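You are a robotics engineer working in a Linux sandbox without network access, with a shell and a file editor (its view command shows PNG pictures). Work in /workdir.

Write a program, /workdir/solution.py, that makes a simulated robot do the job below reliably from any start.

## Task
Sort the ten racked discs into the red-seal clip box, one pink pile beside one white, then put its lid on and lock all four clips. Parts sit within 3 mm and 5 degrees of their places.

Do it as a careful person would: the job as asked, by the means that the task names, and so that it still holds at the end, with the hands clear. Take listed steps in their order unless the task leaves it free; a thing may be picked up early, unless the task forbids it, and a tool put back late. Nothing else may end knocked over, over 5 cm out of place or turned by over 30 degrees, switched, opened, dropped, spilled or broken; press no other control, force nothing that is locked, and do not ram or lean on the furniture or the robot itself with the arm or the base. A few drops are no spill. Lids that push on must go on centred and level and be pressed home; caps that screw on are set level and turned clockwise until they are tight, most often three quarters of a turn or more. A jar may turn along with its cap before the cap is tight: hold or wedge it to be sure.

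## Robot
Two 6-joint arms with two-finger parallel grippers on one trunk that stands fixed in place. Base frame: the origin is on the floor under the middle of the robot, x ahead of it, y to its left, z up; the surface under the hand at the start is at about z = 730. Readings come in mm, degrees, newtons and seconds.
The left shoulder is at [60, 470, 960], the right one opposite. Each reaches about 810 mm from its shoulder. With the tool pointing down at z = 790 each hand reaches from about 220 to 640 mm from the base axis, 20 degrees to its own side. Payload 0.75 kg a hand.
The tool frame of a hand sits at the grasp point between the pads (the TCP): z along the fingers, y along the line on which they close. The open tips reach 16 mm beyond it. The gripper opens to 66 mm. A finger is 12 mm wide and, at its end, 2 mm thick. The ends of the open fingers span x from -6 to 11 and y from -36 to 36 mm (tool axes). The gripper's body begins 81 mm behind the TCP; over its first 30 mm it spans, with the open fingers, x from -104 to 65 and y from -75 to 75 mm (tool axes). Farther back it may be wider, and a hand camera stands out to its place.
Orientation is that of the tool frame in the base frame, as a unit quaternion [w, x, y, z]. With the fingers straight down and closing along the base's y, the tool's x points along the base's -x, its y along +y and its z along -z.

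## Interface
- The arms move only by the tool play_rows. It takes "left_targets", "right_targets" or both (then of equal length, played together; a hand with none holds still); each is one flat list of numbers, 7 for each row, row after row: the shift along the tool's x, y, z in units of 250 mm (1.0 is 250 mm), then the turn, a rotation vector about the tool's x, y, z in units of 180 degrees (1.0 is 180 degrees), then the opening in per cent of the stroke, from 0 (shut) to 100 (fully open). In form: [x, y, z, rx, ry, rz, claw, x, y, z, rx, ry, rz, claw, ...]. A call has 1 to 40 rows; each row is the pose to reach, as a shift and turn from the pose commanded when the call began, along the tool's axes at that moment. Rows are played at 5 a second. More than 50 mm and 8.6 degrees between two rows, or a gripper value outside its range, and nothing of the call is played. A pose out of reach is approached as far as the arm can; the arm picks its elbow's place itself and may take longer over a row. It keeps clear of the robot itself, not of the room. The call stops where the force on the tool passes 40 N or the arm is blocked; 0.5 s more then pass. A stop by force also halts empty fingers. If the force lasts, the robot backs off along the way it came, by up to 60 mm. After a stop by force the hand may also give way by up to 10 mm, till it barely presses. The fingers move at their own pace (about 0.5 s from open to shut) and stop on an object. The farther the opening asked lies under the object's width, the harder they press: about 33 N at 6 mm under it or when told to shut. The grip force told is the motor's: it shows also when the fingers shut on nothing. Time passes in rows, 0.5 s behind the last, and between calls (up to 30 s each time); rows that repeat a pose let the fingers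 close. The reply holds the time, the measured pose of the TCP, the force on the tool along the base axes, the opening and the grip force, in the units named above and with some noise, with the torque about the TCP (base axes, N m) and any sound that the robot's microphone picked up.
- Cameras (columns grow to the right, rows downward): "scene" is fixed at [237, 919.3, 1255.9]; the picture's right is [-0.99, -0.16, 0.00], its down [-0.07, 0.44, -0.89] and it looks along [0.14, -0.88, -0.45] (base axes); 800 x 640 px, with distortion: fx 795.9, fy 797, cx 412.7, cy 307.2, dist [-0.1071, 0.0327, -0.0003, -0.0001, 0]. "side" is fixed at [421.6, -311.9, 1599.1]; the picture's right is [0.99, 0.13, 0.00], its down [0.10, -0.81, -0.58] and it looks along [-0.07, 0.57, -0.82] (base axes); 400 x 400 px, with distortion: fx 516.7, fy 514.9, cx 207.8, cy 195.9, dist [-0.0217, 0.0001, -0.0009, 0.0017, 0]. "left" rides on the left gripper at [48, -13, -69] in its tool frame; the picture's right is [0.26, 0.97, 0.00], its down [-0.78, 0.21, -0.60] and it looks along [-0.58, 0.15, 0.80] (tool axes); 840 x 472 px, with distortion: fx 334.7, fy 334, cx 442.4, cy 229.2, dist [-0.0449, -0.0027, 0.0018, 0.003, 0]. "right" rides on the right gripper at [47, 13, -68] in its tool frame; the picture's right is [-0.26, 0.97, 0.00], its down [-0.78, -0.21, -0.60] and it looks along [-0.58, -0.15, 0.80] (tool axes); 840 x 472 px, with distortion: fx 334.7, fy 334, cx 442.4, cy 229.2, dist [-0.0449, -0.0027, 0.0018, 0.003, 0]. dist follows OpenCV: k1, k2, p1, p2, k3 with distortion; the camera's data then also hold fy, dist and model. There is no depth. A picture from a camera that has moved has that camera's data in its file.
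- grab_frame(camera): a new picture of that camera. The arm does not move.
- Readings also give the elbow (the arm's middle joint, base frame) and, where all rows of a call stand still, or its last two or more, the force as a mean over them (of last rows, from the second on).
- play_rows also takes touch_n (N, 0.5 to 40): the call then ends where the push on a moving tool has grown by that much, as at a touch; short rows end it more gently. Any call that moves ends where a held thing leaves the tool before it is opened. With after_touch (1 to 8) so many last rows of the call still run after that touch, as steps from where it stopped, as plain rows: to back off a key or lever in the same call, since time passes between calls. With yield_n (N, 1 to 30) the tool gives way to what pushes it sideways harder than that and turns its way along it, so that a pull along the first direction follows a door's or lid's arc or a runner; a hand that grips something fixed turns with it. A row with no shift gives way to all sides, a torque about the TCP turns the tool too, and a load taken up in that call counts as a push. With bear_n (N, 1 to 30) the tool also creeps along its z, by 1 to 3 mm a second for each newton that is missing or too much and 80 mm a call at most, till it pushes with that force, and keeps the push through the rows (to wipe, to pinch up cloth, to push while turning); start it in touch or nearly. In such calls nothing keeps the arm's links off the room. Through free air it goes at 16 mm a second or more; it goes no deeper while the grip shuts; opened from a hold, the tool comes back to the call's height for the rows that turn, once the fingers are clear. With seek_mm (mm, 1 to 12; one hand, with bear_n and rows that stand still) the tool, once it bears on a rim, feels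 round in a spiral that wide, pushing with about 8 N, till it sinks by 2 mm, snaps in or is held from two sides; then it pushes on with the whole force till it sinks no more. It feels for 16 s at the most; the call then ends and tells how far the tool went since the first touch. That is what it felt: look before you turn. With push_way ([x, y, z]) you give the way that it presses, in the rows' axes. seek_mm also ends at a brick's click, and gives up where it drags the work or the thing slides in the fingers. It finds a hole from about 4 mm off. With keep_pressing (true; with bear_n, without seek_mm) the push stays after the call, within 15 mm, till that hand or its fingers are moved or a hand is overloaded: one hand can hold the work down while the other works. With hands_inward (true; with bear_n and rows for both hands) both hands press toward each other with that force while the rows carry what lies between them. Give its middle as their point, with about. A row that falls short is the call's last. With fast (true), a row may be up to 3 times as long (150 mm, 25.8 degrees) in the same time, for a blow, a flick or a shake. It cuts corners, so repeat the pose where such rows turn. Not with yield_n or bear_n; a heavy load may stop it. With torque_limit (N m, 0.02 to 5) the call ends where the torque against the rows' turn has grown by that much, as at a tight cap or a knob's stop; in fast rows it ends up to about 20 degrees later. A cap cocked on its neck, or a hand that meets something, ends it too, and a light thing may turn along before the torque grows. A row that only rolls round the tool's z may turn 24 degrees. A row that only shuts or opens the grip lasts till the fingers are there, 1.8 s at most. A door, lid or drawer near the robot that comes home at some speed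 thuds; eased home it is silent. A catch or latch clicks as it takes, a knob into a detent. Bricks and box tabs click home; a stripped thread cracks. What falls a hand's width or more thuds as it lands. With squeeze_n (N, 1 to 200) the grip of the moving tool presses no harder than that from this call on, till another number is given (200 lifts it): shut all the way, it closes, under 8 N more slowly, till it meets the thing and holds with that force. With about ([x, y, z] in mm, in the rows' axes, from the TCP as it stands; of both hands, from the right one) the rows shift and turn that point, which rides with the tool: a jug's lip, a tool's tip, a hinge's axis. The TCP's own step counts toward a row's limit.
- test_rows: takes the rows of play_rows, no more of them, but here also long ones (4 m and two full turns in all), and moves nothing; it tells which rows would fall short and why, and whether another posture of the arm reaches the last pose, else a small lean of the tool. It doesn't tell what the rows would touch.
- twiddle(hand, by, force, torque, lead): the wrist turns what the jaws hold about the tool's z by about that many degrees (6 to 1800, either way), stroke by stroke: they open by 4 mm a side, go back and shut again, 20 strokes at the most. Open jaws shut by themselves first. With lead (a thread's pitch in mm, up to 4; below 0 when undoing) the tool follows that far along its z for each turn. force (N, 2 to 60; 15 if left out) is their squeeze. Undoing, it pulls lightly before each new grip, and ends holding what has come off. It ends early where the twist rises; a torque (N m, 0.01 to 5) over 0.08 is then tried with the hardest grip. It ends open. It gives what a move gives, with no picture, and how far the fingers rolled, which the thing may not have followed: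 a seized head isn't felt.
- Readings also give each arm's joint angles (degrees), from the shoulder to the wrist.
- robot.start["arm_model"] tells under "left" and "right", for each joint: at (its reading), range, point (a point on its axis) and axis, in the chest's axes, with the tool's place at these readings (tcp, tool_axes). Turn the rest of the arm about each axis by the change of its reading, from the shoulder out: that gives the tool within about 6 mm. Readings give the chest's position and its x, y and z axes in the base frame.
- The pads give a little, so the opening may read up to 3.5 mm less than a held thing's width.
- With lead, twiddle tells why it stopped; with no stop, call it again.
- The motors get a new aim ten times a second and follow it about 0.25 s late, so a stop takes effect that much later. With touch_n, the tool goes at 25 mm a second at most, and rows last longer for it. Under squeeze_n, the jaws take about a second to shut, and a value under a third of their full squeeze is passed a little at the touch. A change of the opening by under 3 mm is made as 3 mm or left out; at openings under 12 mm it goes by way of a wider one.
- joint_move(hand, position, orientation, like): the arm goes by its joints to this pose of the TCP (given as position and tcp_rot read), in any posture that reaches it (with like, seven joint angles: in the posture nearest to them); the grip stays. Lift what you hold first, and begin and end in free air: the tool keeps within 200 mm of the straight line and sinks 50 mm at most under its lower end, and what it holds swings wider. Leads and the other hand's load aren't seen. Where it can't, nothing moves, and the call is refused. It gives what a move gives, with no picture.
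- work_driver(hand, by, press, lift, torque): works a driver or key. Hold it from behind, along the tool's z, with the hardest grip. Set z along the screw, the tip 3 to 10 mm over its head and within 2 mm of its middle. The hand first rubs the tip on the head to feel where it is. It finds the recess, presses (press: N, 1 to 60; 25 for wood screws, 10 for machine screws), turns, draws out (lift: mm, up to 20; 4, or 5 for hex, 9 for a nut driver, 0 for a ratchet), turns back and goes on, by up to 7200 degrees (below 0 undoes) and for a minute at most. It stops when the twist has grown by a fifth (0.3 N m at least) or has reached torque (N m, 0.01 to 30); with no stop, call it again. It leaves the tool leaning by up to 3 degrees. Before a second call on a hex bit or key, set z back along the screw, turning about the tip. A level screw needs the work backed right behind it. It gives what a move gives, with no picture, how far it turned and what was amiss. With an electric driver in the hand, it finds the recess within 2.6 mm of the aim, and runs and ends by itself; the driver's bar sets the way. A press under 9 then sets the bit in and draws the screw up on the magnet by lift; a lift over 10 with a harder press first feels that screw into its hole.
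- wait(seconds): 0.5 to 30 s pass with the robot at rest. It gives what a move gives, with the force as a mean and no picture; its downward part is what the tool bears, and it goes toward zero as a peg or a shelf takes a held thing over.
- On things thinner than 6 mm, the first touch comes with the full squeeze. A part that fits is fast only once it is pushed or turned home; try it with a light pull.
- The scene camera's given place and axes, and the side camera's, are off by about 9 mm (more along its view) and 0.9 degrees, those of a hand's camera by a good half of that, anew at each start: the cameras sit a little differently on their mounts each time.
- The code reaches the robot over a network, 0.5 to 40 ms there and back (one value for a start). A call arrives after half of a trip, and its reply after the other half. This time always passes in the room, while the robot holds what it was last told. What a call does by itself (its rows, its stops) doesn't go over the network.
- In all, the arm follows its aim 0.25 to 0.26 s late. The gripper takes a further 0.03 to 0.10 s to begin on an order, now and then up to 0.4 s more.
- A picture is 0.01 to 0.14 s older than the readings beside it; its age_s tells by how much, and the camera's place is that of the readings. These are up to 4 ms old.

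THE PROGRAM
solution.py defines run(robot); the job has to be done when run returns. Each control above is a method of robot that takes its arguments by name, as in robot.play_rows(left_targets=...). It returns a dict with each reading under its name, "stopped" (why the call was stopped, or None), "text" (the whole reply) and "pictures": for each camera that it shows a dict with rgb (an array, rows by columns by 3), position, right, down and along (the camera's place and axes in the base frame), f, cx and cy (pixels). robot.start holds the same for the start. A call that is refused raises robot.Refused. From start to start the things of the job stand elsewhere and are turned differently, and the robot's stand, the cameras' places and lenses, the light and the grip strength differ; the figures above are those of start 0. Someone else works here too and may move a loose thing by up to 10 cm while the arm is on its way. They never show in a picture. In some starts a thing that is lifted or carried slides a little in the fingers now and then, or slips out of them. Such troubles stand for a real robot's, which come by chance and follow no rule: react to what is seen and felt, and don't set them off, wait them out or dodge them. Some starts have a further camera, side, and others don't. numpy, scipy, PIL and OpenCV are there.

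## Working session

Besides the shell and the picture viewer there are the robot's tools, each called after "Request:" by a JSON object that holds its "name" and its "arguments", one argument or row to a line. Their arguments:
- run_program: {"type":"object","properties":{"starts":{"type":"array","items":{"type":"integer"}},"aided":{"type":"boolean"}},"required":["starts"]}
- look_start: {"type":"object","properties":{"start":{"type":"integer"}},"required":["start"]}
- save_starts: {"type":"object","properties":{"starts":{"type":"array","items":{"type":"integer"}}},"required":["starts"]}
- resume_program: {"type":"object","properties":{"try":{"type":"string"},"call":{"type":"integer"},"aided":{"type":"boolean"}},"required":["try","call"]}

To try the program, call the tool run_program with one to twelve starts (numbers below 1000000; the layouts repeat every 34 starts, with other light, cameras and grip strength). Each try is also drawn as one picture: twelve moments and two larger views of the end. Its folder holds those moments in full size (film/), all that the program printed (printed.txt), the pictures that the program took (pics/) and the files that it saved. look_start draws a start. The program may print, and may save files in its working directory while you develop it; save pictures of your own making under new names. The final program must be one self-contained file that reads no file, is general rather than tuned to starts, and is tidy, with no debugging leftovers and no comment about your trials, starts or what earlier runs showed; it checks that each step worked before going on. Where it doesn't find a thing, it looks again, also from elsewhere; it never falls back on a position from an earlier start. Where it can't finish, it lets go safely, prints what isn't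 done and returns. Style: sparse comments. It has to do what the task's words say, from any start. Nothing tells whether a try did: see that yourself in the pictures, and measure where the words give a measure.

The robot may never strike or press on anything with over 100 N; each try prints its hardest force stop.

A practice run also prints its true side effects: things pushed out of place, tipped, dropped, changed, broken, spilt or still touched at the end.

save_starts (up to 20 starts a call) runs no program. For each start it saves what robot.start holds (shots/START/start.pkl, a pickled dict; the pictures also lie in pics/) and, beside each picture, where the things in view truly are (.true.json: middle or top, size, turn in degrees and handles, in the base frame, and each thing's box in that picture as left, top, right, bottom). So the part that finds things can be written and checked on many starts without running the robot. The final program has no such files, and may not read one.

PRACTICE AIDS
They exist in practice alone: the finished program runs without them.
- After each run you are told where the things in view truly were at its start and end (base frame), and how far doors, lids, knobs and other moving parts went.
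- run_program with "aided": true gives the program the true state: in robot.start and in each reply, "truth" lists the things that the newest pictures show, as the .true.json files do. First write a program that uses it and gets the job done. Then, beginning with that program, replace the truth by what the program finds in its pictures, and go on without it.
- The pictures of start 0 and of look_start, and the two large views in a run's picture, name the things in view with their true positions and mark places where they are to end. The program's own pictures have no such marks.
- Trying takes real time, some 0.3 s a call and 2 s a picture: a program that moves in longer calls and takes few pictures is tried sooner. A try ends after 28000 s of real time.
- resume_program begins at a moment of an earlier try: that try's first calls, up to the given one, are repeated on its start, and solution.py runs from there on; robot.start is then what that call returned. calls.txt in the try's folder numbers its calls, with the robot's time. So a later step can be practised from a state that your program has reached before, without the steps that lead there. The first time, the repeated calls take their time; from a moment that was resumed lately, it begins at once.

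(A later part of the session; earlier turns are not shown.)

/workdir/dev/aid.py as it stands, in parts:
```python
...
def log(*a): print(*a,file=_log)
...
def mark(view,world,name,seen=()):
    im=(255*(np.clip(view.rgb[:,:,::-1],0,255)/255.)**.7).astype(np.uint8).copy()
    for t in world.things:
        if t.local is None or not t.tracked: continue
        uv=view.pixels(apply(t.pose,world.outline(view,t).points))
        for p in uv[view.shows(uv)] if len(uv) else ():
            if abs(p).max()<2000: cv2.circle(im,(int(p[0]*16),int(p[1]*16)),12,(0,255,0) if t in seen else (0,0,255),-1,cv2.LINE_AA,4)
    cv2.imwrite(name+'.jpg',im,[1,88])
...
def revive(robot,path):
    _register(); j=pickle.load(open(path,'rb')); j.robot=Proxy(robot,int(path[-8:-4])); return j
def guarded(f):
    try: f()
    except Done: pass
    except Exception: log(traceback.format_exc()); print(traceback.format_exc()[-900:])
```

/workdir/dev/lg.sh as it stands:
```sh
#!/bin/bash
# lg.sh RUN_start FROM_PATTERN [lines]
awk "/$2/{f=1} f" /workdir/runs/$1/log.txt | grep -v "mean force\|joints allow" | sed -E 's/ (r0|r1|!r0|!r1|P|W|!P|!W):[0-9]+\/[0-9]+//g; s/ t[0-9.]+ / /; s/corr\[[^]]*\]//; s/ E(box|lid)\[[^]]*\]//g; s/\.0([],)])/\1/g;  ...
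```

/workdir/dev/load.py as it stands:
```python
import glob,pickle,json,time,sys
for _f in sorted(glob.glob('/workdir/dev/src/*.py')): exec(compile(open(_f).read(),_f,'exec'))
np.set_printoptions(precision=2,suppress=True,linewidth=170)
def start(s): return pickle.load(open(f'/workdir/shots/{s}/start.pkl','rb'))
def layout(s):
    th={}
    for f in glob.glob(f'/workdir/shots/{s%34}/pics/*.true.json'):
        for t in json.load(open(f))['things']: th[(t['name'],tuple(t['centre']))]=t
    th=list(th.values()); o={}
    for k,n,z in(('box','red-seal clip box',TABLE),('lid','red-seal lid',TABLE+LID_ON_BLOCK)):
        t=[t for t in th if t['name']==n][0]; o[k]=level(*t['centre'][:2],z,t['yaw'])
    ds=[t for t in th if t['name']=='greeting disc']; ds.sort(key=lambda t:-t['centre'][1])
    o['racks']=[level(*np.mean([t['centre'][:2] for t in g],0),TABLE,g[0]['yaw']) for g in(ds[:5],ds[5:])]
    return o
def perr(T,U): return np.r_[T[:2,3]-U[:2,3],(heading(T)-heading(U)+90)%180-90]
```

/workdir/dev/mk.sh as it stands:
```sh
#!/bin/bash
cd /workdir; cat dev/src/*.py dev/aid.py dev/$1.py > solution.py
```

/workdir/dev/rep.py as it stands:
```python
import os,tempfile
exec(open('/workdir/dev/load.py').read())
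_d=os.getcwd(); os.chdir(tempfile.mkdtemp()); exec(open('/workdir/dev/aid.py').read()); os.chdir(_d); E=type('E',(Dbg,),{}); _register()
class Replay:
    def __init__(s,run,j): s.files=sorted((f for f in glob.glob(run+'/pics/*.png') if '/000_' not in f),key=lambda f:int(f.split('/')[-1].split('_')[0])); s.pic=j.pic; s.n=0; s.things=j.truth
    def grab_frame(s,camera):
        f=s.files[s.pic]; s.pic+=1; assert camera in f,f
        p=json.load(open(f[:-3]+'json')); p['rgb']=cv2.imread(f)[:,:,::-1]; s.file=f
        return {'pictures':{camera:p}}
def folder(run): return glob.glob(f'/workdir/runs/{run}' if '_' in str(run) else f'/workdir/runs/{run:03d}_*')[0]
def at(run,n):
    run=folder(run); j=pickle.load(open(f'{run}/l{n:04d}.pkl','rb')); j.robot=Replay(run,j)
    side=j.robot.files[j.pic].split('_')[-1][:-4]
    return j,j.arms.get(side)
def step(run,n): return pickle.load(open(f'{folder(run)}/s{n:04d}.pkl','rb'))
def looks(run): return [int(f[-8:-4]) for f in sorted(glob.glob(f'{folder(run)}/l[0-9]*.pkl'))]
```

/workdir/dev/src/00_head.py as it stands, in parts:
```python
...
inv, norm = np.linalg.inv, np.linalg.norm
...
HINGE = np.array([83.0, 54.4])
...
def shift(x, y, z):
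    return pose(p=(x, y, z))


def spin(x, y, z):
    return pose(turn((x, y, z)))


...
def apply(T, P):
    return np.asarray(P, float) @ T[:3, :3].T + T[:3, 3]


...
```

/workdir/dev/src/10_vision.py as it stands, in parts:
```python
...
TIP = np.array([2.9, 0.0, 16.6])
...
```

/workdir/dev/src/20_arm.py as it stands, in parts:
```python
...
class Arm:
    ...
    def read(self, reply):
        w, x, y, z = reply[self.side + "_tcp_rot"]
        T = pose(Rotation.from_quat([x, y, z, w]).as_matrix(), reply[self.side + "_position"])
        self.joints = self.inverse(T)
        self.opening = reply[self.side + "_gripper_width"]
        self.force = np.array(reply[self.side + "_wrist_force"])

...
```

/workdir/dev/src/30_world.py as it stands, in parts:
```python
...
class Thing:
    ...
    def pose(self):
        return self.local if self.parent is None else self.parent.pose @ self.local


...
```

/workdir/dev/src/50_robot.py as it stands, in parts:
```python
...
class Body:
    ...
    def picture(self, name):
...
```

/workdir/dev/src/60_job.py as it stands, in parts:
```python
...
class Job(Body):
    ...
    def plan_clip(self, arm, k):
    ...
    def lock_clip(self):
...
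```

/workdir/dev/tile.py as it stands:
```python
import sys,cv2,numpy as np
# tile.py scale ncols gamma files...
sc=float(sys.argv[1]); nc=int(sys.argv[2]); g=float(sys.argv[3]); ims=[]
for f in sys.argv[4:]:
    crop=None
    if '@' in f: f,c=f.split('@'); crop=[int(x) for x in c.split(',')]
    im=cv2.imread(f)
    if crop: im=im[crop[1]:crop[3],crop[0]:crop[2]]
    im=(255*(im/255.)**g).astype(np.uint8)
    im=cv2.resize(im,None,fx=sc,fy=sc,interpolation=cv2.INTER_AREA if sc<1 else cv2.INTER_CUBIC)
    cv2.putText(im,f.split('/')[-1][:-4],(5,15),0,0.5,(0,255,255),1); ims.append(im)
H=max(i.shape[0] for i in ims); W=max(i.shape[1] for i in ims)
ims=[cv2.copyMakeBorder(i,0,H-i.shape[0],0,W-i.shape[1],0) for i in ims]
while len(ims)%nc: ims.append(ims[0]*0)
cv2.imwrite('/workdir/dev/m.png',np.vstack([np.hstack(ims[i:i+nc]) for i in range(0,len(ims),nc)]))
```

Request:
{"name": "run_program", "arguments": {
  "starts": [3,8,18,5],
  "aided": true
}}

```text
start 3: the program ran to its end; ended at 295 s after 243 calls; force stops 0; side effects: none; picture: runs/022_start3/film.png
truly, at the start (base frame, mm): red-seal clip box middle [419.0, 99.0, 760.0], turned 113.0 degrees; greeting disc middle [385.0, 361.0, 775.0], turned -95.0 degrees; greeting disc middle [421.0, 357.0, 775.0], turned -95.0 degrees; greeting disc middle [457.0, 354.0, 775.0], turned -95.0 degrees; greeting disc middle [492.0, 350.0, 775.0], turned -95.0 degrees; greeting disc middle [528.0, 347.0, 775.0], turned -95.0 degrees; greeting disc middle [358.0, -89.0, 775.0], turned -83.0 degrees; greeting disc middle [394.0, -85.0, 775.0], turned -83.0 degrees; greeting disc middle [429.0, -80.0, 775.0], turned -83.0 degrees; greeting disc middle [465.0, -76.0, 775.0], turned -83.0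 degrees; greeting disc middle [501.0, -72.0, 775.0], turned -83.0 degrees; red-seal lid middle [598.0, 167.0, 776.0], turned -83.0 degrees; disc rack middle [429.0, -80.0, 744.0], turned -83.0 degrees; red lid four-dot clip middle [534.0, 159.0, 780.0], turned to 0.0 degrees (shut 90.0, open 0.0); disc rack middle [457.0, 354.0, 744.0], turned -95.0 degrees; red lid three-dot clip middle [587.0, 259.0, 780.0], turned to 0.0 degrees (shut 90.0, open 0.0)
truly, at the end (base frame, mm): red-seal clip box middle [432.0, 99.0, 760.0], turned 115.0 degrees; greeting disc middle [385.0, 361.0, 775.0], turned -95.0 degrees; greeting disc middle [421.0, 357.0, 775.0], turned -95.0 degrees; greeting disc middle [457.0, 354.0, 775.0], turned -95.0 degrees; greeting disc middle [492.0, 350.0, 775.0], turned -95.0 degrees; greeting disc middle [528.0, 347.0, 775.0], turned -95.0 degrees; greeting disc middle [358.0, -89.0, 775.0], turned -83.0 degrees; greeting disc middle [394.0, -85.0, 775.0], turned -83.0 degrees; greeting disc middle [429.0, -80.0, 775.0], turned -83.0 degrees; greeting disc middle [465.0, -76.0, 775.0], turned -83.0 degrees; greeting disc middle [501.0, -72.0, 775.0], turned -83.0 degrees; red-seal lid middle [428.0, 96.0, 795.0], turned -64.0 degrees; red lid four-dot clip middle [370.0, 67.0, 796.0], turned to 0.1 degrees (shut 90.0, open 0.0); red lid three-dot clip middle [387.0, 179.0, 800.0], turned to 0.1 degrees (shut 90.0, open 0.0); red lid two-dot clip middle [486.0, 125.0, 801.0], turned to 0.2 degrees (shut 90.0, open 0.0); red lid one-dot clip middle [469.0, 13.0, 797.0], turned to 0.1 degrees (shut 90.0, open 0.0)
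truly, parts that move: red lid four-dot clip turns from 90 (shut) to 0 (open) degrees: 0 at the start, 0 to 0.1 on the way, 0.1 at the end; red lid three-dot clip turns from 90 (shut) to 0 (open) degrees: 0 at the start, 0 to 0.1 on the way, 0.1 at the end; red lid one-dot clip turns from 90 (shut) to 0 (open) degrees: 0 at the start, 0 to 0.1 on the way, 0.1 at the end; red lid two-dot clip turns from 90 (shut) to 0 (open) degrees: 0 at the start, 0 to 0.2 on the way, 0.2 at the end
Trying again: the lid is not seated
Trying again: the lid is not seated
Trying again: the left arm did not get there (it fell short)
Trying again: the lid is not seated

start 8: the program ran to its end; ended at 219 s after 193 calls; force stops 0; side effects: none; picture: runs/022_start8/film.png
truly, at the start (base frame, mm): red-seal clip box middle [321.0, 18.0, 760.0], turned -43.0 degrees; greeting disc middle [241.0, 186.0, 775.0], turned -80.0 degrees; greeting disc middle [276.0, 193.0, 775.0], turned -80.0 degrees; greeting disc middle [312.0, 199.0, 775.0], turned -80.0 degrees; greeting disc middle [347.0, 206.0, 775.0], turned -80.0 degrees; greeting disc middle [383.0, 212.0, 775.0], turned -80.0 degrees; greeting disc middle [303.0, -140.0, 775.0], turned -113.0 degrees; greeting disc middle [336.0, -154.0, 775.0], turned -113.0 degrees; greeting disc middle [369.0, -168.0, 775.0], turned -113.0 degrees; greeting disc middle [402.0, -182.0, 775.0], turned -113.0 degrees; greeting disc middle [435.0, -197.0, 775.0], turned -113.0 degrees; red-seal lid middle [507.0, 30.0, 776.0], turned -94.0 degrees; disc rack middle [369.0, -168.0, 744.0], turned -113.0 degrees; red lid one-dot clip middle [500.0, -62.0, 780.0], turned to 0.0 degrees (shut 90.0, open 0.0); red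 lid four-dot clip middle [442.0, 35.0, 780.0], turned to 0.0 degrees (shut 90.0, open 0.0); lid block middle [507.0, 30.0, 752.0], turned -94.0 degrees
truly, at the end (base frame, mm): red-seal clip box middle [320.0, 23.0, 760.0], turned -42.0 degrees; greeting disc middle [241.0, 186.0, 775.0], turned -80.0 degrees; greeting disc middle [276.0, 193.0, 775.0], turned -80.0 degrees; greeting disc middle [312.0, 199.0, 775.0], turned -80.0 degrees; greeting disc middle [347.0, 206.0, 775.0], turned -80.0 degrees; greeting disc middle [383.0, 212.0, 775.0], turned -80.0 degrees; greeting disc middle [303.0, -140.0, 775.0], turned -113.0 degrees; greeting disc middle [336.0, -154.0, 775.0], turned -113.0 degrees; greeting disc middle [369.0, -168.0, 775.0], turned -113.0 degrees; greeting disc middle [402.0, -182.0, 775.0], turned -113.0 degrees; greeting disc middle [435.0, -197.0, 775.0], turned -113.0 degrees; red-seal lid middle [319.0, 23.0, 794.0], turned -43.0 degrees; red lid two-dot clip middle [363.0, 70.0, 799.0], turned to 0.1 degrees (shut 90.0, open 0.0); red lid one-dot clip middle [387.0, -40.0, 797.0], turned to 0.0 degrees (shut 90.0, open 0.0); red lid four-dot clip middle [275.0, -25.0, 795.0], turned to 0.1 degrees (shut 90.0, open 0.0); red lid three-dot clip middle [251.0, 85.0, 797.0], turned to 0.0 degrees (shut 90.0, open 0.0)
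truly, parts that move: red lid one-dot clip turns from 90 (shut) to 0 (open) degrees: 0 at the start, 0 to 0 on the way, 0 at the end; red lid four-dot clip turns from 90 (shut) to 0 (open) degrees: 0 at the start, 0 to 0.1 on the way, 0.1 at the end; red lid three-dot clip turns from 90 (shut) to 0 (open) degrees: 0 at the start, 0 to 0 on the way, 0 at the end; red lid two-dot clip turns from 90 (shut) to 0 (open) degrees: 0 at the start, 0 to 0.1 on the way, 0.1 at the end
Trying again: the lid is not seated
Trying again: the lid is not seated
Trying again: the fingers missed the lid's ridge
Trying again: the lid has moved

start 18: the program ran to its end; ended at 353 s after 274 calls; force stops 0; side effects: none; picture: runs/022_start18/film.png
truly, at the start (base frame, mm): red-seal clip box middle [400.0, 172.0, 760.0], turned 60.0 degrees; greeting disc middle [344.0, 351.0, 775.0], turned -94.0 degrees; greeting disc middle [380.0, 349.0, 775.0], turned -94.0 degrees; greeting disc middle [416.0, 347.0, 775.0], turned -94.0 degrees; greeting disc middle [452.0, 344.0, 775.0], turned -94.0 degrees; greeting disc middle [488.0, 342.0, 775.0], turned -94.0 degrees; greeting disc middle [371.0, -83.0, 775.0], turned -116.0 degrees; greeting disc middle [403.0, -98.0, 775.0], turned -116.0 degrees; greeting disc middle [436.0, -114.0, 775.0], turned -116.0 degrees; greeting disc middle [468.0, -130.0, 775.0], turned -116.0 degrees; greeting disc middle [500.0, -146.0, 775.0], turned -116.0 degrees; red-seal lid middle [585.0, 112.0, 776.0], turned -88.0 degrees; disc rack middle [436.0, -114.0, 744.0], turned -116.0 degrees; red lid four-dot clip middle [520.0, 110.0, 780.0], turned to 0.0 degrees (shut 90.0, open 0.0); disc rack middle [416.0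, 347.0, 744.0], turned -94.0 degrees; red lid one-dot clip middle [588.0, 20.0, 780.0], turned to 0.0 degrees (shut 90.0, open 0.0)
truly, at the end (base frame, mm): red-seal clip box middle [395.0, 170.0, 760.0], turned 65.0 degrees; greeting disc middle [344.0, 351.0, 775.0], turned -94.0 degrees; greeting disc middle [380.0, 349.0, 775.0], turned -94.0 degrees; greeting disc middle [416.0, 347.0, 775.0], turned -94.0 degrees; greeting disc middle [452.0, 344.0, 775.0], turned -94.0 degrees; greeting disc middle [488.0, 342.0, 775.0], turned -94.0 degrees; greeting disc middle [371.0, -83.0, 775.0], turned -116.0 degrees; greeting disc middle [403.0, -98.0, 775.0], turned -116.0 degrees; greeting disc middle [436.0, -114.0, 775.0], turned -116.0 degrees; greeting disc middle [468.0, -130.0, 775.0], turned -116.0 degrees; greeting disc middle [500.0, -146.0, 775.0], turned -116.0 degrees; red-seal lid middle [395.0, 170.0, 792.0], turned 66.0 degrees; disc rack middle [416.0, 347.0, 744.0], turned -94.0 degrees; red lid one-dot clip middle [429.0, 246.0, 785.0], turned to 90.0 degrees (shut 90.0, open 0.0); red lid two-dot clip middle [344.0, 193.0, 785.0], turned to 90.0 degrees (shut 90.0, open 0.0)
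truly, parts that move: red lid four-dot clip turns from 90 (shut) to 0 (open) degrees: 0 at the start, 0 to 90 on the way, 90 at the end; red lid one-dot clip turns from 90 (shut) to 0 (open) degrees: 0 at the start, 0 to 90 on the way, 90 at the end; red lid three-dot clip turns from 90 (shut) to 0 (open) degrees: 0 at the start, 0 to 90 on the way, 90 at the end; red lid two-dot clip turns from 90 (shut) to 0 (open) degrees: 0 at the start, 0 to 90 on the way, 90 at the end
Trying again: the lid is not seated
Trying again: the lid is not seated
Trying again: the lid is not seated

start 5: the program ran to its end; ended at 318 s after 246 calls; force stops 0; side effects: none; picture: runs/022_start5/film.png
truly, at the start (base frame, mm): red-seal clip box middle [328.0, 109.0, 760.0], turned -126.0 degrees; greeting disc middle [238.0, 319.0, 775.0], turned -83.0 degrees; greeting disc middle [274.0, 323.0, 775.0], turned -83.0 degrees; greeting disc middle [310.0, 328.0, 775.0], turned -83.0 degrees; greeting disc middle [345.0, 332.0, 775.0], turned -83.0 degrees; greeting disc middle [381.0, 337.0, 775.0], turned -83.0 degrees; greeting disc middle [268.0, -65.0, 775.0], turned -82.0 degrees; greeting disc middle [304.0, -60.0, 775.0], turned -82.0 degrees; greeting disc middle [339.0, -55.0, 775.0], turned -82.0 degrees; greeting disc middle [375.0, -50.0, 775.0], turned -82.0 degrees; greeting disc middle [411.0, -45.0, 775.0], turned -82.0 degrees; red-seal lid middle [499.0, 141.0, 776.0], turned -84.0 degrees; disc rack middle [339.0, -55.0, 744.0], turned -82.0 degrees; red lid one-dot clip middle [509.0, 49.0, 780.0], turned to 0.0 degrees (shut 90.0, open 0.0); red lid four-dot clip middle [435.0, 135.0, 780.0], turned to 0.0 degrees (shut 90.0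, open 0.0); disc rack middle [310.0, 328.0, 744.0], turned -83.0 degrees
truly, at the end (base frame, mm): red-seal clip box middle [328.0, 106.0, 760.0], turned -124.0 degrees; greeting disc middle [238.0, 319.0, 775.0], turned -83.0 degrees; greeting disc middle [274.0, 323.0, 775.0], turned -83.0 degrees; greeting disc middle [310.0, 328.0, 775.0], turned -83.0 degrees; greeting disc middle [345.0, 332.0, 775.0], turned -83.0 degrees; greeting disc middle [381.0, 337.0, 775.0], turned -83.0 degrees; greeting disc middle [268.0, -65.0, 775.0], turned -82.0 degrees; greeting disc middle [304.0, -60.0, 775.0], turned -82.0 degrees; greeting disc middle [339.0, -55.0, 775.0], turned -82.0 degrees; greeting disc middle [375.0, -50.0, 775.0], turned -82.0 degrees; greeting disc middle [411.0, -45.0, 775.0], turned -82.0 degrees; red-seal lid middle [328.0, 106.0, 792.0], turned -124.0 degrees; red lid four-dot clip middle [277.0, 141.0, 787.0], turned to 53.5 degrees (shut 90.0, open 0.0); red lid one-dot clip middle [276.0, 30.0, 798.0], turned to -14.7 degrees (shut 90.0, open 0.0); red lid three-dot clip middle [374.0, 174.0, 785.0], turned to 90.0 degrees (shut 90.0, open 0.0); red lid two-dot clip middle [381.0, 70.0, 798.0], turned to -14.8 degrees (shut 90.0, open 0.0)
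truly, parts that move: red lid one-dot clip turns from 90 (shut) to 0 (open) degrees: 0 at the start, -14.7 to 90 on the way, -14.7 at the end; red lid four-dot clip turns from 90 (shut) to 0 (open) degrees: 0 at the start, 0 to 81.2 on the way, 53.5 at the end; red lid three-dot clip turns from 90 (shut) to 0 (open) degrees: 0 at the start, 0 to 90 on the way, 90 at the end; red lid two-dot clip turns from 90 (shut) to 0 (open) degrees: 0 at the start, -14.8 to 90 on the way, -14.8 at the end
Trying again: the lid is not seated
Trying again: the lid is not seated
Trying again: a clip did not click
Trying again: a clip did not click
```

```bash
cd /workdir; for s in 3 8; do echo "--- $s"; dev/lg.sh 022_start$s pick_lid 28 230; done
```

```text
--- 3
== #30 pick_lid t=44 
 #33 l o26.0 box:57/83 lid:70/75
 #37 l o26.0 !box:40/88 lid:59/68
 #41 l o26.0 !box:37/70 lid:54/64
 #47 before tip in lid [71.9 45.4 -2.6] lid in box [ -7.7 -192.2 48.2 -0. -0. -15.7] o26.0 [([419, 99, 760], 113, 0), ([598, 167, 776], -83, 0)]
 #49 after tip in lid [72.4 45.7 -3. ] lid in box [ -7.7 -192.2 48.2 -0. -0. -15.7] o15.4 [([419, 99, 760], 113, 0), ([598, 168, 778], -83, 2)]
 #52 l o15.4 box:47/61 lid:53/59 heldlid[-16.6 81.6 18.1] tilt[-2.7 0.5]
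 misfit [213.6 45.5] [ -4.2 -188.4 105. 0.9 2.6 -17.2]
 [213.6 45.5] [('clip box', [419, 99, 760], 113, 0), ('lid', [595, 168, 830], -83, 2)]
== #52 lay_lid t=72 
 #54 l o15.4 box:34/36 lid:57/59 heldlid[-16.5 81.5 17.2] tilt[ -5.9 -12.6]
 #56 l o15.4 box:43/43 lid:52/59 heldlid[-16.5 81.6 17. ] tilt[-15.1 -1.1]
 #58 l o15.4 lid:52/58 heldlid[-16.4 81.7 16.8] tilt[-0.1 0.2]
 #60 l o15.4 lid:56/58 heldlid[-16.4 81.8 16.6] tilt[-0.2 0.3]
 #70 before tip in lid [70. 45.9 -6.6] lid in box [-2.4 -0.5 72.5 -0.1 0.7 0.1] o15.4 [([419, 99, 761], 113, 1), ([420, 95, 796], -66, 1)]
 #72 after tip in lid [70. 45.9 -6.6] lid in box [-3.3 -0.7 72. -0.1 0.8 0.1] o24.1 [([420, 98, 760], 113, 0), ([425, 95, 795], -65, 0)]
 #75 l o65.5 lid:119/122
 #77 l o65.5 lid:137/138
 misfit [6.1 4.2] [-4.3 -3.6 66.9 0.2 0.6 1.8]
TROUBLE the lid is not seated
== #77 pick_lid t=103 
 #79 l o25.5 lid:71/72
 #83 l o25.5 lid:67/68
 #87 l o25.5 lid:59/66
 #94 before tip in lid [71.8 44.2 -2.1] lid in box [-4.3 -3.5 67.4 0.2 0.3 1.7] o25.5 [([420, 98, 760], 113, 0), ([423, 97, 795], -65, 1)]
 #96 after tip in lid [72.3 43.5 -2.4] lid in box [-4.3 -3.5 67.4 0.2 0.3 1.7] o15.7 [([420, 98, 760], 113, 0), ([425, 98, 795], -65, 0)]
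 #99 l o15.7 !box:14/14 lid:53/59 heldlid[-15.9 82. 22.1] tilt[-1.8 1.4]
 misfit [ 7. 68.8] [ -0.4 -5.1 128.7 1.4 1.9 1.4]
--- 8
== #30 pick_lid t=43 
 #32 r o26.0 lid:104/106
 #36 r o26.0 box:30/31 lid:86/88
 #40 r o26.0 box:24/27 lid:84/88
 #47 before tip in lid [-72.8 45.2 -2.3] lid in box [-128.3 -135.8 48.1 -0. -0.1 -51.2] o26.0 [([321, 18, 760], -43, 0), ([507, 30, 776], -94, 0)]
 #49 after tip in lid [-72.1 44.4 -2.6] lid in box [-128.3 -135.8 48.1 -0. -0.1 -51.2] o15.3 [([321, 18, 760], -43, 0), ([509, 29, 778], -96, 2)]
 #52 r o15.3 lid:75/79 heldlid[-15.4 -82.7 21.2] tilt[ 2.3 -0.8]
 misfit [215.7 48.6] [-129.7 -136.3 108.4 -1.8 -1.8 -51.5]
 [215.7 48.6] [('clip box', [321, 18, 760], -43, 0), ('lid', [509, 29, 835], -95, 2)]
== #52 lay_lid t=68 
 #54 r o15.3 box:80/80 lid:75/79 heldlid[-15.3 -82.5 20.4] tilt[ 10.5 -10.5]
 #56 r o15.3 lid:77/79 heldlid[-15.2 -82.5 20.1] tilt[ 0.2 -0.3]
 #58 r o15.3 lid:76/79 heldlid[-15.1 -82.4 19.8] tilt[0.1 0.3]
 #69 before tip in lid [-71. 45.5 -4.1] lid in box [ 0.2 -2.6 70.8 -0.6 -0.3 0. ] o15.3 [([321, 18, 760], -43, 0), ([322, 21, 797], -44, 2)]
 #71 after tip in lid [-71. 45.5 -4.1] lid in box [ 0.3 -3.7 70.4 -1.2 -0.3 0.4] o23.9 [([321, 18, 760], -43, 0), ([322, 25, 795], -44, 0)]
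 #74 r o65.9 lid:136/137
 #76 r o65.9 lid:135/137
 misfit [6.8 5. ] [ 2.7 -5.3 66.7 1.6 0.4 -1. ]
TROUBLE the lid is not seated
== #76 pick_lid t=95 
 #78 r o26.0 lid:96/99
 #82 r o26.0 lid:84/89
 #86 r o26.0 lid:81/86
 #93 before tip in lid [-72.6 45.3 -1.6] lid in box [ 2.8 -5.3 67.1 1.6 0.6 -0.9] o26.0 [([321, 18, 760], -43, 0), ([322, 24, 795], -44, 2)]
 #95 after tip in lid [-72.2 46.1 -1.7] lid in box [ 2.8 -5.3 67.1 1.6 0.6 -0.9] o15.5 [([320, 19, 760], -43, 0), ([321, 23, 795], -44, 2)]
 #98 r o15.5 !box:14/14 lid:78/82 heldlid[-17. -82. 23.2] tilt[0.5 2. ]
 misfit [ 5.1 60.1] [ 2.3 -5. 121.2 2. -0.5 -0.1]
 [ 5.1 60.1] [('clip box', [320, 19, 760], -43, 0), ('lid', [322, 24, 847], -44, 1)]
```

```bash
cd /workdir; python3 dev/tile.py 0.9 2 1 runs/022_start3/v0056.jpg runs/022_start3/v0058.jpg runs/022_start3/v0060.jpg runs/022_start3/v0070.jpg runs/022_start8/v0058.jpg runs/022_start8/v0069.jpg; for s in 18 5; do echo "--- $s"; grep -E "before|after|misfit|TROUBLE|==|click" runs/022_start$s/log.txt | sed -E 's/\.0([],)])/\1/g; s/  +/ /g; s/wall=.*//' | cut -c1-190 | grep -v "^ misfit .[0-9][0-9]" | head -60 | grep -E "lay_lid|lock|TROUBLE|box \[ ?-?[0-9]\.|click"; done
```

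```text
--- 18
== #58 lay_lid t=78 
 #76 before tip in lid [71.6 44.8 -3.6] lid in box [ -0.3 -1.5 68.9 -0.4 -0.7 -179.7] o15.2 [([400, 171, 761], 60, 1), ([401, 172, 796], 61, 1)]
 #78 after tip in lid [71.6 44.8 -3.6] lid in box [ -0.6 -1.4 68.7 -0.5 -0.8 -179.7] o24.2 [([400, 172, 760], 60, 0), ([399, 175, 795], 62, 0)]
TROUBLE the lid is not seated
 #100 before tip in lid [ 73.4 -46.2 -1.7] lid in box [ 2.2 1.8 67.4 -1.2 -2.6 -178.1] o26.0 [([400, 172, 760], 60, 0), ([399, 175, 795], 62, 2)]
 #102 after tip in lid [ 73.3 -46. -2. ] lid in box [ 2.2 1.8 67.4 -1.2 -2.6 -178.1] o15.2 [([400, 172, 760], 60, 0), ([396, 177, 797], 64, 5)]
== #105 lay_lid t=137 
 #122 before tip in lid [ 72.2 -44. -3.2] lid in box [ -3.5 -2.2 69. 0.8 1.1 179.7] o15.2 [([399, 171, 763], 60, 2), ([400, 169, 798], 61, 2)]
 #124 after tip in lid [ 72.2 -44. -3.2] lid in box [ -4. -2.4 68.8 1. 1. 179.6] o24.2 [([399, 171, 760], 60, 0), ([402, 169, 794], 61, 2)]
TROUBLE the lid is not seated
 #145 before tip in lid [72.9 45.1 -2.2] lid in box [ -0.9 -2.4 65.9 -0.2 3.5 -179.3] o26.4 [([399, 171, 760], 60, 0), ([403, 169, 794], 61, 2)]
 #147 after tip in lid [72.4 45.5 -1.5] lid in box [ -0.9 -2.4 65.9 -0.2 3.5 -179.3] o15.5 [([393, 171, 760], 64, 0), ([398, 169, 795], 64, 2)]
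== #150 lay_lid t=186 
 #171 before tip in lid [71.9 44.4 -3.3] lid in box [ -0.1 -0.7 68.5 0.1 0.4 179.9] o15.2 [([394, 171, 761], 65, 1), ([393, 172, 796], 65, 1)]
 #173 after tip in lid [71.9 44.4 -3.3] lid in box [ -0.2 -0.7 68.6 0.1 0.4 179.9] o24.2 [([393, 171, 760], 64, 0), ([393, 173, 795], 64, 0)]
TROUBLE the lid is not seated
 #195 before tip in lid [72.3 46.4 -3.1] lid in box [ 1.8 1.2 67. 1.3 2.1 179.9] o26.0 [([393, 171, 760], 64, 0), ([393, 174, 795], 64, 1)]
 #197 after tip in lid [72.1 46.2 -3.4] lid in box [ 1.8 1.2 67. 1.3 2.1 179.9] o15.5 [([393, 171, 760], 64, 0), ([394, 173, 795], 64, 0)]
== #200 lay_lid t=244 
 #217 before tip in lid [71.4 45.3 -2.7] lid in box [ -1.3 -0.5 64.8 0.4 0.4 180. ] o15.2 [([393, 171, 760], 64, 0), ([394, 171, 792], 65, 0)]
 #219 after tip in lid [71.4 45.3 -2.7] lid in box [ -1.3 -0.5 64.8 0.4 0.4 179.9] o24.2 [([393, 172, 760], 64, 0), ([393, 172, 792], 64, 0)]
== #224 lock_clip t=270 
 #235 play_rows None ['heard: click']
== #237 lock_clip t=290 
 #248 play_rows None ['heard: click']
== #250 lock_clip t=309 
 #258 play_rows None ['heard: click']
== #260 lock_clip t=326 
 #272 play_rows None ['heard: click']
--- 5
== #51 lay_lid t=72 
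 #68 before tip in lid [70.4 45.4 -5.8] lid in box [ 0.6 -3. 71.7 -0.9 0.1 0.1] o15.5 [([330, 108, 760], -126, 0), ([329, 106, 798], -125, 3)]
 #70 after tip in lid [70.4 45.4 -5.8] lid in box [ 0.4 -4.4 70.7 -1.3 0.2 0.1] o24.4 [([330, 106, 760], -126, 0), ([332, 102, 795], -124, 0)]
TROUBLE the lid is not seated
 #91 before tip in lid [-73.3 46.6 -3.7] lid in box [-2.8 -5.1 67.8 0.1 -0.1 2.2] o26.0 [([330, 106, 760], -126, 0), ([330, 104, 795], -124, 0)]
 #93 after tip in lid [-72.2 46. -3.3] lid in box [-2.8 -5.1 67.8 0.1 -0.1 2.2] o15.7 [([328, 110, 760], -123, 0), ([327, 107, 795], -122, 1)]
== #96 lay_lid t=120 
 #115 before tip in lid [-72. 44.7 -2.8] lid in box [-2.2 -1.3 68.1 -0.6 0.2 -0. ] o15.3 [([328, 109, 764], -123, 3), ([328, 108, 801], -124, 4)]
 #117 after tip in lid [-72. 44.7 -2.8] lid in box [-1.9 -0.6 66.4 -0.3 0.2 -0. ] o24.4 [([329, 110, 760], -123, 0), ([331, 108, 794], -124, 2)]
TROUBLE the lid is not seated
 #139 before tip in lid [-72.8 45. -2.2] lid in box [ 1.3 -0.5 66. 1.5 -0.4 0.7] o26.0 [([329, 110, 760], -124, 0), ([330, 110, 794], -125, 2)]
 #141 after tip in lid [-72.6 44.9 -2.9] lid in box [ 1.3 -0.5 66. 1.5 -0.4 0.7] o15.7 [([329, 108, 760], -125, 0), ([329, 109, 794], -125, 1)]
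== #144 lay_lid t=172 
 #163 before tip in lid [-72.3 44.5 -2.3] lid in box [-0.5 -0.1 64.6 -0. 0.1 0.1] o15.4 [([329, 108, 760], -125, 0), ([329, 108, 793], -125, 0)]
 #165 after tip in lid [-72.3 44.5 -2.3] lid in box [-0.2 -0. 63.9 0.1 0.2 0.1] o24.4 [([329, 108, 760], -125, 0), ([329, 108, 792], -125, 0)]
== #170 lock_clip t=200 
 #181 play_rows None ['heard: click']
== #183 lock_clip t=218 
 #195 play_rows None ['heard: click']
== #196 lock_clip t=238 
 #204 play_rows None ['heard: click']
== #206 lock_clip t=259 
TROUBLE a clip did not click
== #221 lock_clip t=286 
TROUBLE a clip did not click
== #235 lock_clip t=304 
TROUBLE a clip did not click
```

View /workdir/dev/m.png

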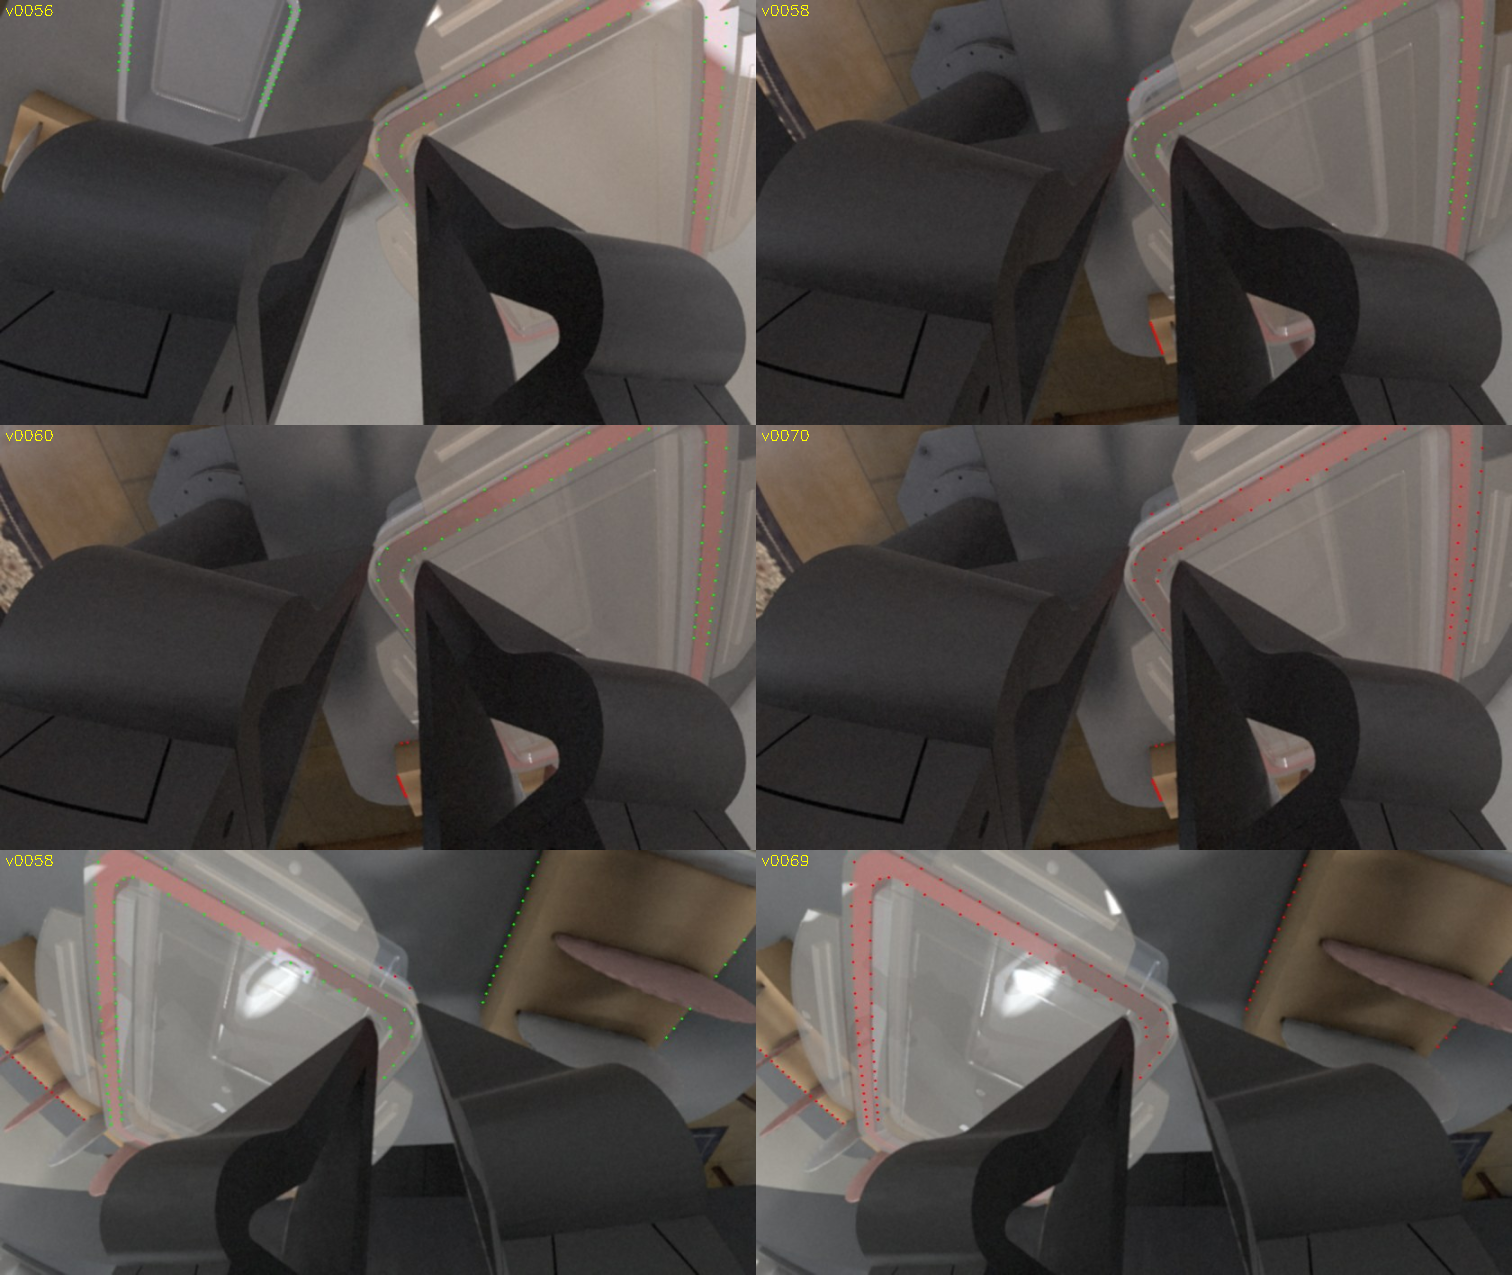

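```bash
cd /workdir; for s in 3 8 18 5; do grep -A1 -E "^  misfit \[ ?[0-9]\.[0-9] +-?[0-9]\.[0-9]\]" runs/022_start$s/log.txt | grep misfit; done; dev/lg.sh 022_start5 "#170 lock" 40 150; python3 - <<'E'
exec(open('/workdir/dev/rep.py').read())
for n in(170,183,196,206,221,235):
    j=step('022_start5',n)
    print(n,j.open_clips,[(a.side[0],k,(round(b[0]),b[1])) for a in j.arms.values() for k in j.open_clips for b in [j.plan_clip(a,k)] if b])
E
```

```text
  misfit [6.1 4.2] [-4.3 -3.6 66.9  0.2  0.6  1.8]
  misfit [6.4 5.3] [-4.2 -4.  66.7  1.9 -0.4  1.8]
  misfit [5.8 2.4] [-4.2 -4.2 65.4 -0.  -0.4  1.2]
  misfit [8.4 5.5] [-6.4 -3.7 66.8 -1.9 -0.5  2.3]
  misfit [2.7 3.9] [ 2.6 -1.6 65.2 -1.7 -0.7 -0.1]
  misfit [4.4 5.3] [   2.2    1.9   66.8   -0.8   -2.5 -178.2]
  misfit [3.4 4.4] [  -0.7   -2.5   65.9   -0.2    3.4 -179.3]
  misfit [1.7 4.9] [  1.6   1.1  66.5   0.9   2.3 179.9]
  misfit [0.9 0.6] [  0.1   0.8  63.4  -0.7  -0.4 179.9]
  misfit [7.7 3.5] [-2.8 -4.8 66.8 -0.   0.2  2.1]
  misfit [1.8 4.2] [ 1.2 -0.7 65.6  1.8 -0.5  0.7]
  misfit [0.6 0.5] [-0.1  0.1 63.9  0.2 -0.   0.4]
== #170 lock_clip t=200 
 #172 l o27.0 lid:82/83
 #176 l o27.0 lid:74/76
 #181 play_rows None ['heard: click']
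== #183 lock_clip t=218 
 #185 l o26.7 lid:101/112
 #189 l o26.7 lid:98/119
 #195 play_rows None ['heard: click']
== #196 lock_clip t=238 
 #199 r o27.0 lid:68/80
 #201 r o27.0 lid:66/74
 #204 play_rows None ['heard: click']
== #206 lock_clip t=259 
 #209 l o27.2 lid:85/85
 #213 l o27.2 lid:82/84
TROUBLE a clip did not click
== #221 lock_clip t=286 
 #223 l o27.4 lid:85/85
 #227 l o27.4 lid:79/82
TROUBLE a clip did not click
== #235 lock_clip t=304 
 #237 l o27.0 lid:85/85
 #239 l o27.0 lid:80/83
TROUBLE a clip did not click
170 {0: 0, 1: 0, 2: 0, 3: 0} [('l', 0, (3, (30, 0, -90, 0))), ('l', 1, (14, (20, 0, 90, 0))), ('l', 2, (5, (30, 6.699999999999999, 90, 0))), ('l', 3, (15, (20, 0, 90, 10))), ('r', 2, (8, (30, 6.699999999999999, -90, 0))), ('r', 3, (9, (30, 0, 90, -20)))]
183 {1: 0, 2: 0, 3: 0} [('l', 1, (15, (20, 0, 90, 0))), ('l', 2, (6, (30, 6.699999999999999, 90, 0))), ('l', 3, (15, (20, 0, -90, -20))), ('r', 2, (8, (30, 6.699999999999999, -90, 0))), ('r', 3, (9, (30, 0, 90, -20)))]
196 {1: 0, 3: 0} [('l', 1, (15, (20, 0, 90, 0))), ('l', 3, (14, (20, 0, 90, 10))), ('r', 3, (9, (30, 0, 90, -20)))]
206 {1: 0} [('l', 1, (15, (20, 0, 90, 0)))]
221 {1: 1} [('l', 1, (14, (20, 0, 90, 0)))]
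235 {1: 2} [('l', 1, (14, (20, 0, 90, 0)))]
```

View /workdir/runs/022_start5/film.png

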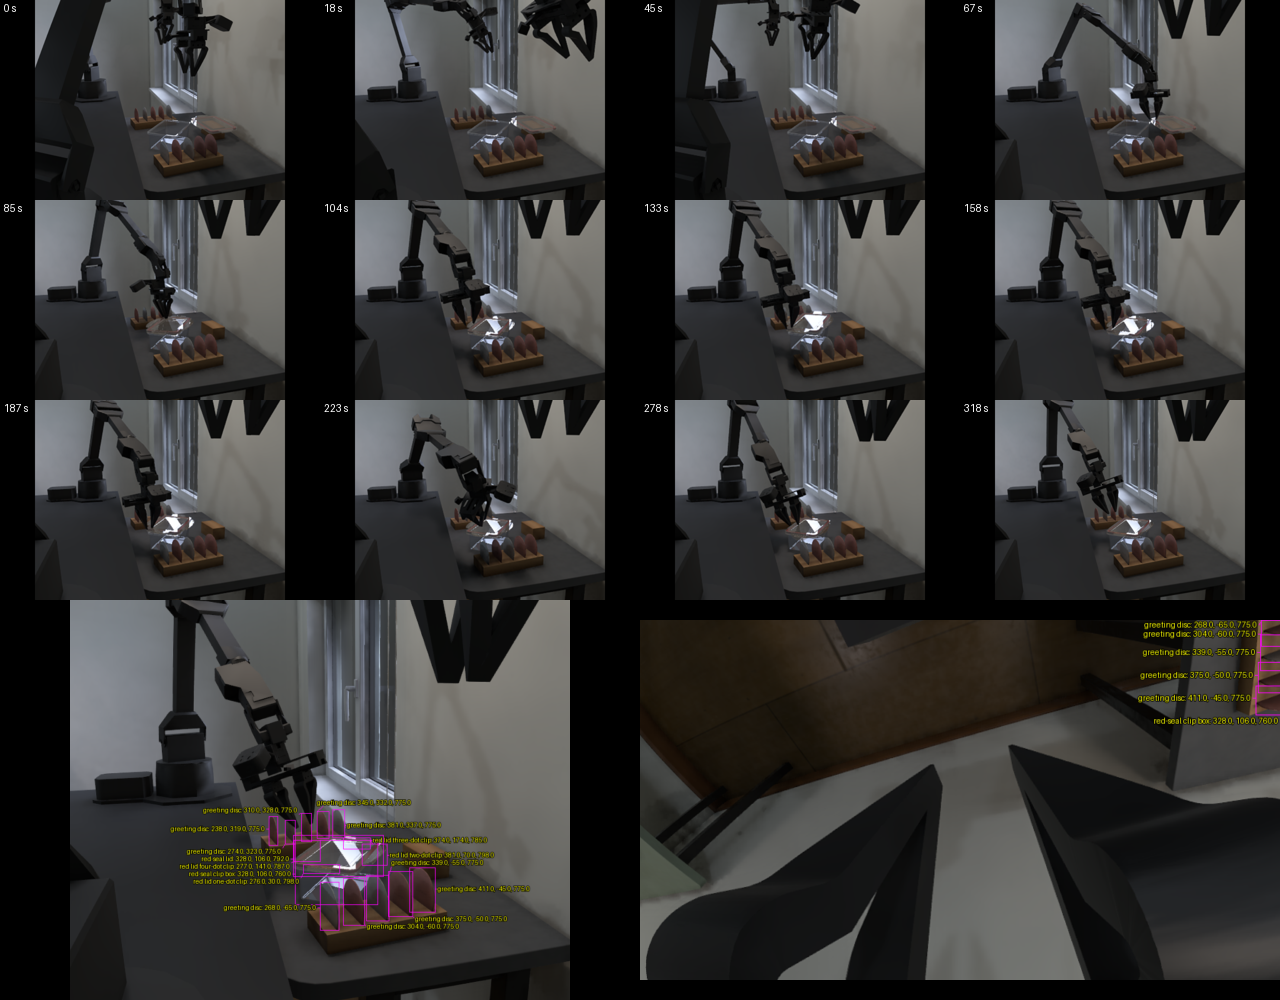

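```bash
cd /workdir; python3 - <<'E'
exec(open('/workdir/dev/rep.py').read())
for n in looks('022_start5'):
    if n>170:
        j,a=at('022_start5',n)
        print(n,[(t['name'][8:13],{k:v for k,v in t.items() if k in('turned_to','angle','joint','position','state','now')} or list(t.items())[-3:]) for t in j.truth if 'dot' in t['name']][:4])
E
ls runs/022_start5/film; sed -n '176,222p' runs/022_start5/calls.txt | cut -c1-150 | awk '{printf "%s | ", $0} END{print ""}' | cut -c1-1500
```

```text
172 [('four-', {'now': 0.1}), ('two-d', {'now': 0.1}), ('one-d', {'now': 0.0}), ('three', {'now': 0.0})]
176 [('three', {'now': 0.0}), ('two-d', {'now': 0.1}), ('four-', {'now': 0.1})]
185 [('three', {'now': 0.0}), ('two-d', {'now': 0.1}), ('four-', {'now': 0.1})]
189 [('one-d', {'now': 0.0}), ('two-d', {'now': 0.1}), ('four-', {'now': 0.1})]
199 [('one-d', {'now': 0.0}), ('two-d', {'now': 0.1}), ('four-', {'now': 0.1})]
201 [('two-d', {'now': 0.1}), ('one-d', {'now': 90.0}), ('three', {'now': 90.0}), ('four-', {'now': 0.1})]
209 [('two-d', {'now': 0.1}), ('one-d', {'now': 90.0}), ('three', {'now': 90.0}), ('four-', {'now': 0.1})]
213 [('four-', {'now': 0.1}), ('one-d', {'now': 90.0}), ('three', {'now': 90.0}), ('two-d', {'now': 90.0})]
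223 [('four-', {'now': 0.1}), ('one-d', {'now': 90.0}), ('three', {'now': 90.0}), ('two-d', {'now': 90.0})]
227 [('four-', {'now': 55.7}), ('one-d', {'now': 90.0}), ('three', {'now': 90.0}), ('two-d', {'now': 90.0})]
237 [('four-', {'now': 55.7}), ('one-d', {'now': 90.0}), ('three', {'now': 90.0}), ('two-d', {'now': 90.0})]
239 [('four-', {'now': 55.2}), ('one-d', {'now': 90.0}), ('three', {'now': 90.0}), ('two-d', {'now': 90.0})]
00_0s.png
01_18s.png
02_45s.png
03_67s.png
04_85s.png
05_104s.png
06_133s.png
07_158s.png
08_187s.png
09_223s.png
10_278s.png
11_318s.png
176 207.0 s grab_frame | 177 208.2 s play_rows | 178 209.3 s play_rows | 179 210.5 s play_rows | 180 212.6 s play_rows | 181 215.1 s play_rows | 182 216.3 s play_rows | 183 218.0 s play_rows | 184 222.6 s play_rows | 185 222.6 s grab_frame | 186 224.1 s play_rows | 187 225.2 s play_rows | 188 226.3 s play_rows | 189 226.3 s grab_frame | 190 227.6 s play_rows | 191 228.7 s play_rows | 192 229.8 s play_rows | 193 231.8 s play_rows | 194 234.3 s play_rows | 195 235.9 s play_rows | 196 237.8 s play_rows | 197 243.3 s play_rows | 198 248.7 s play_rows | 199 248.7 s grab_frame | 200 250.1 s play_rows | 201 250.1 s grab_frame | 202 251.3 s play_rows | 203 253.3 s play_rows | 204 255.6 s play_rows | 205 256.9 s play_rows | 206 258.7 s play_rows | 207 263.9 s play_rows | 208 269.3 s play_rows | 209 269.3 s grab_frame | 210 270.8 s play_rows | 211 271.9 s play_rows | 212 273.0 s play_rows | 213 273.0 s grab_frame | 214 274.3 s play_rows | 215 275.4 s play_rows | 216 276.5 s play_rows | 217 278.5 s play_rows | 218 280.8 s play_rows | 219 282.1 s play_rows | 220 283.9 s play_rows | 221 285.6 s play_rows | 222 287.4 s play_rows | 
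```

```bash
cd /workdir; cat > dev/e9.py <<'E'
def flaps(j): return ' '.join(f"{t['name'][8:11]}{t['now']:.0f}" for t in j.robot.things if 'dot' in t['name'])
def state(j,arm,k,what):
    v=j.picture(arm.side); mark(v,j.world,f'v{j.robot.n:04d}'); w=j.world
    F=inv(w.lid.pose@spin(0,0,90*k)@shift(HINGE[k%2],0,0))@arm.pose
    tips=sorted((apply(F,TIP+s*arm.opening/2*Y) for s in(1,-1)),key=lambda p:p[0])
    rep=j.robot.last
    log(f'  #{j.robot.n}',what,f"o{arm.opening:.1f} g{rep[arm.side+'_grasp_force']:.0f} f{arm.force@(w.lid.pose@spin(0,0,90*k))[:3,:3]} in{tips[0][::2]} out{tips[1][::2]} roll{np.degrees(np.arcsin(-F[0,2])):.1f}",flaps(j),[(t['centre'],t['tilt']) for t in j.robot.things if t['name']=='red-seal lid'])
class E(Dbg):
    def take(s,reply): s.robot.last=reply; super().take(reply)
    def send(s,arm,c,o,**k):
        if list(o[:3])==[27,27,24]:
            for a,b in((0,2),(2,3),(3,4),(4,5),(5,9),(7,9)):
                super().send(arm,c[a:b],o[a:b],**k); state(s,arm,s.k,o[b-1])
        else: super().send(arm,c,o,**k)
    def plan_clip(s,arm,k):
        b=super().plan_clip(arm,k); s.k=k
        return b and (b[0],(s.roll,*b[1][1:]))
def run(robot):
    j=revive(robot,'/workdir/runs/022_start5/s0206.pkl')
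    def f():
        for j.roll in(20,25):
            try: j.lock_clip(); break
            except Trouble as e: log(e)
    guarded(f)
E
dev/mk.sh e9; cat dev/e6.py | head -30
```

```text
def run(robot):
    b=revive(robot,'/workdir/runs/008_start17/on.pkl'); w=b.world; arm=b.arms['left']; w.lid.pose=None
    for k,Fd,P in((3,22,7),(1,22,7),(2,22,7),(0,22,0)):
        w.place(w.box,true_box(robot),RESTING); rin=-32
        F=flap_frame(w.box.pose,k)
        flip=min((0,1),key=lambda f:abs(arm.inverse(straddle(F,(rin,0),(15,0),f)[0])[5]))
        T,o=straddle(F,(rin,16),(14,5),flip); b.straight(arm,shift(0,0,30)@arm.tool); b.swing(arm,shift(0,0,30)@T,opening=o); b.straight(arm,T); b.nudge(arm,T)
        T,o=straddle(F,(rin,0),(14,-11),flip); b.straight(arm,T,4,opening=o); b.nudge(arm,T); f0=arm.force; print(k,'pre',arm.force,brief(robot))
        sg=-1 if flip else 1
        def state(): return np.round(np.r_[apply(inv(F)@arm.tool,TIP+sg*Y*arm.opening/2),apply(inv(F)@arm.tool,TIP-sg*Y*arm.opening/2)],1),arm.opening,b.reply['left_grasp_force'],F[:3,:3].T@arm.force,sound(b),brief(robot)
        for f,p,rout in((1,0,14),(1,.5,8),(1,1,3),(1,1,-1),(1,1,-5),(.5,0,12),(0,0,14)):
            T,o=straddle(F,(rin+max(0,3-rout),-3),(max(rout,3),-14),flip); q=arm.aim(T)
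            c=q-arm.lags(q).mean(0)+lean_on(arm,q,TIP+sg*Y*o/2,-Z*Fd*f-F[:3,0]*P*p)
            cs=[arm.command+(c-arm.command)*t for t in(.33,.66,1,1)]
            b.send({arm:cs},{arm:[o]*4}); print('  ',rout,*state())
        b.straight(arm,shift(0,0,30)@arm.tool,8,rest=2); print(' off',sound(b),brief(robot)); mark(b.picture('left'),w,f'f{k}',[])
    b.straight(arm,shift(0,0,80)@arm.tool,20,rest=2,opening=66);mark(b.picture('left'),w,f'fe',[]); robot.grab_frame(camera='scene')
```

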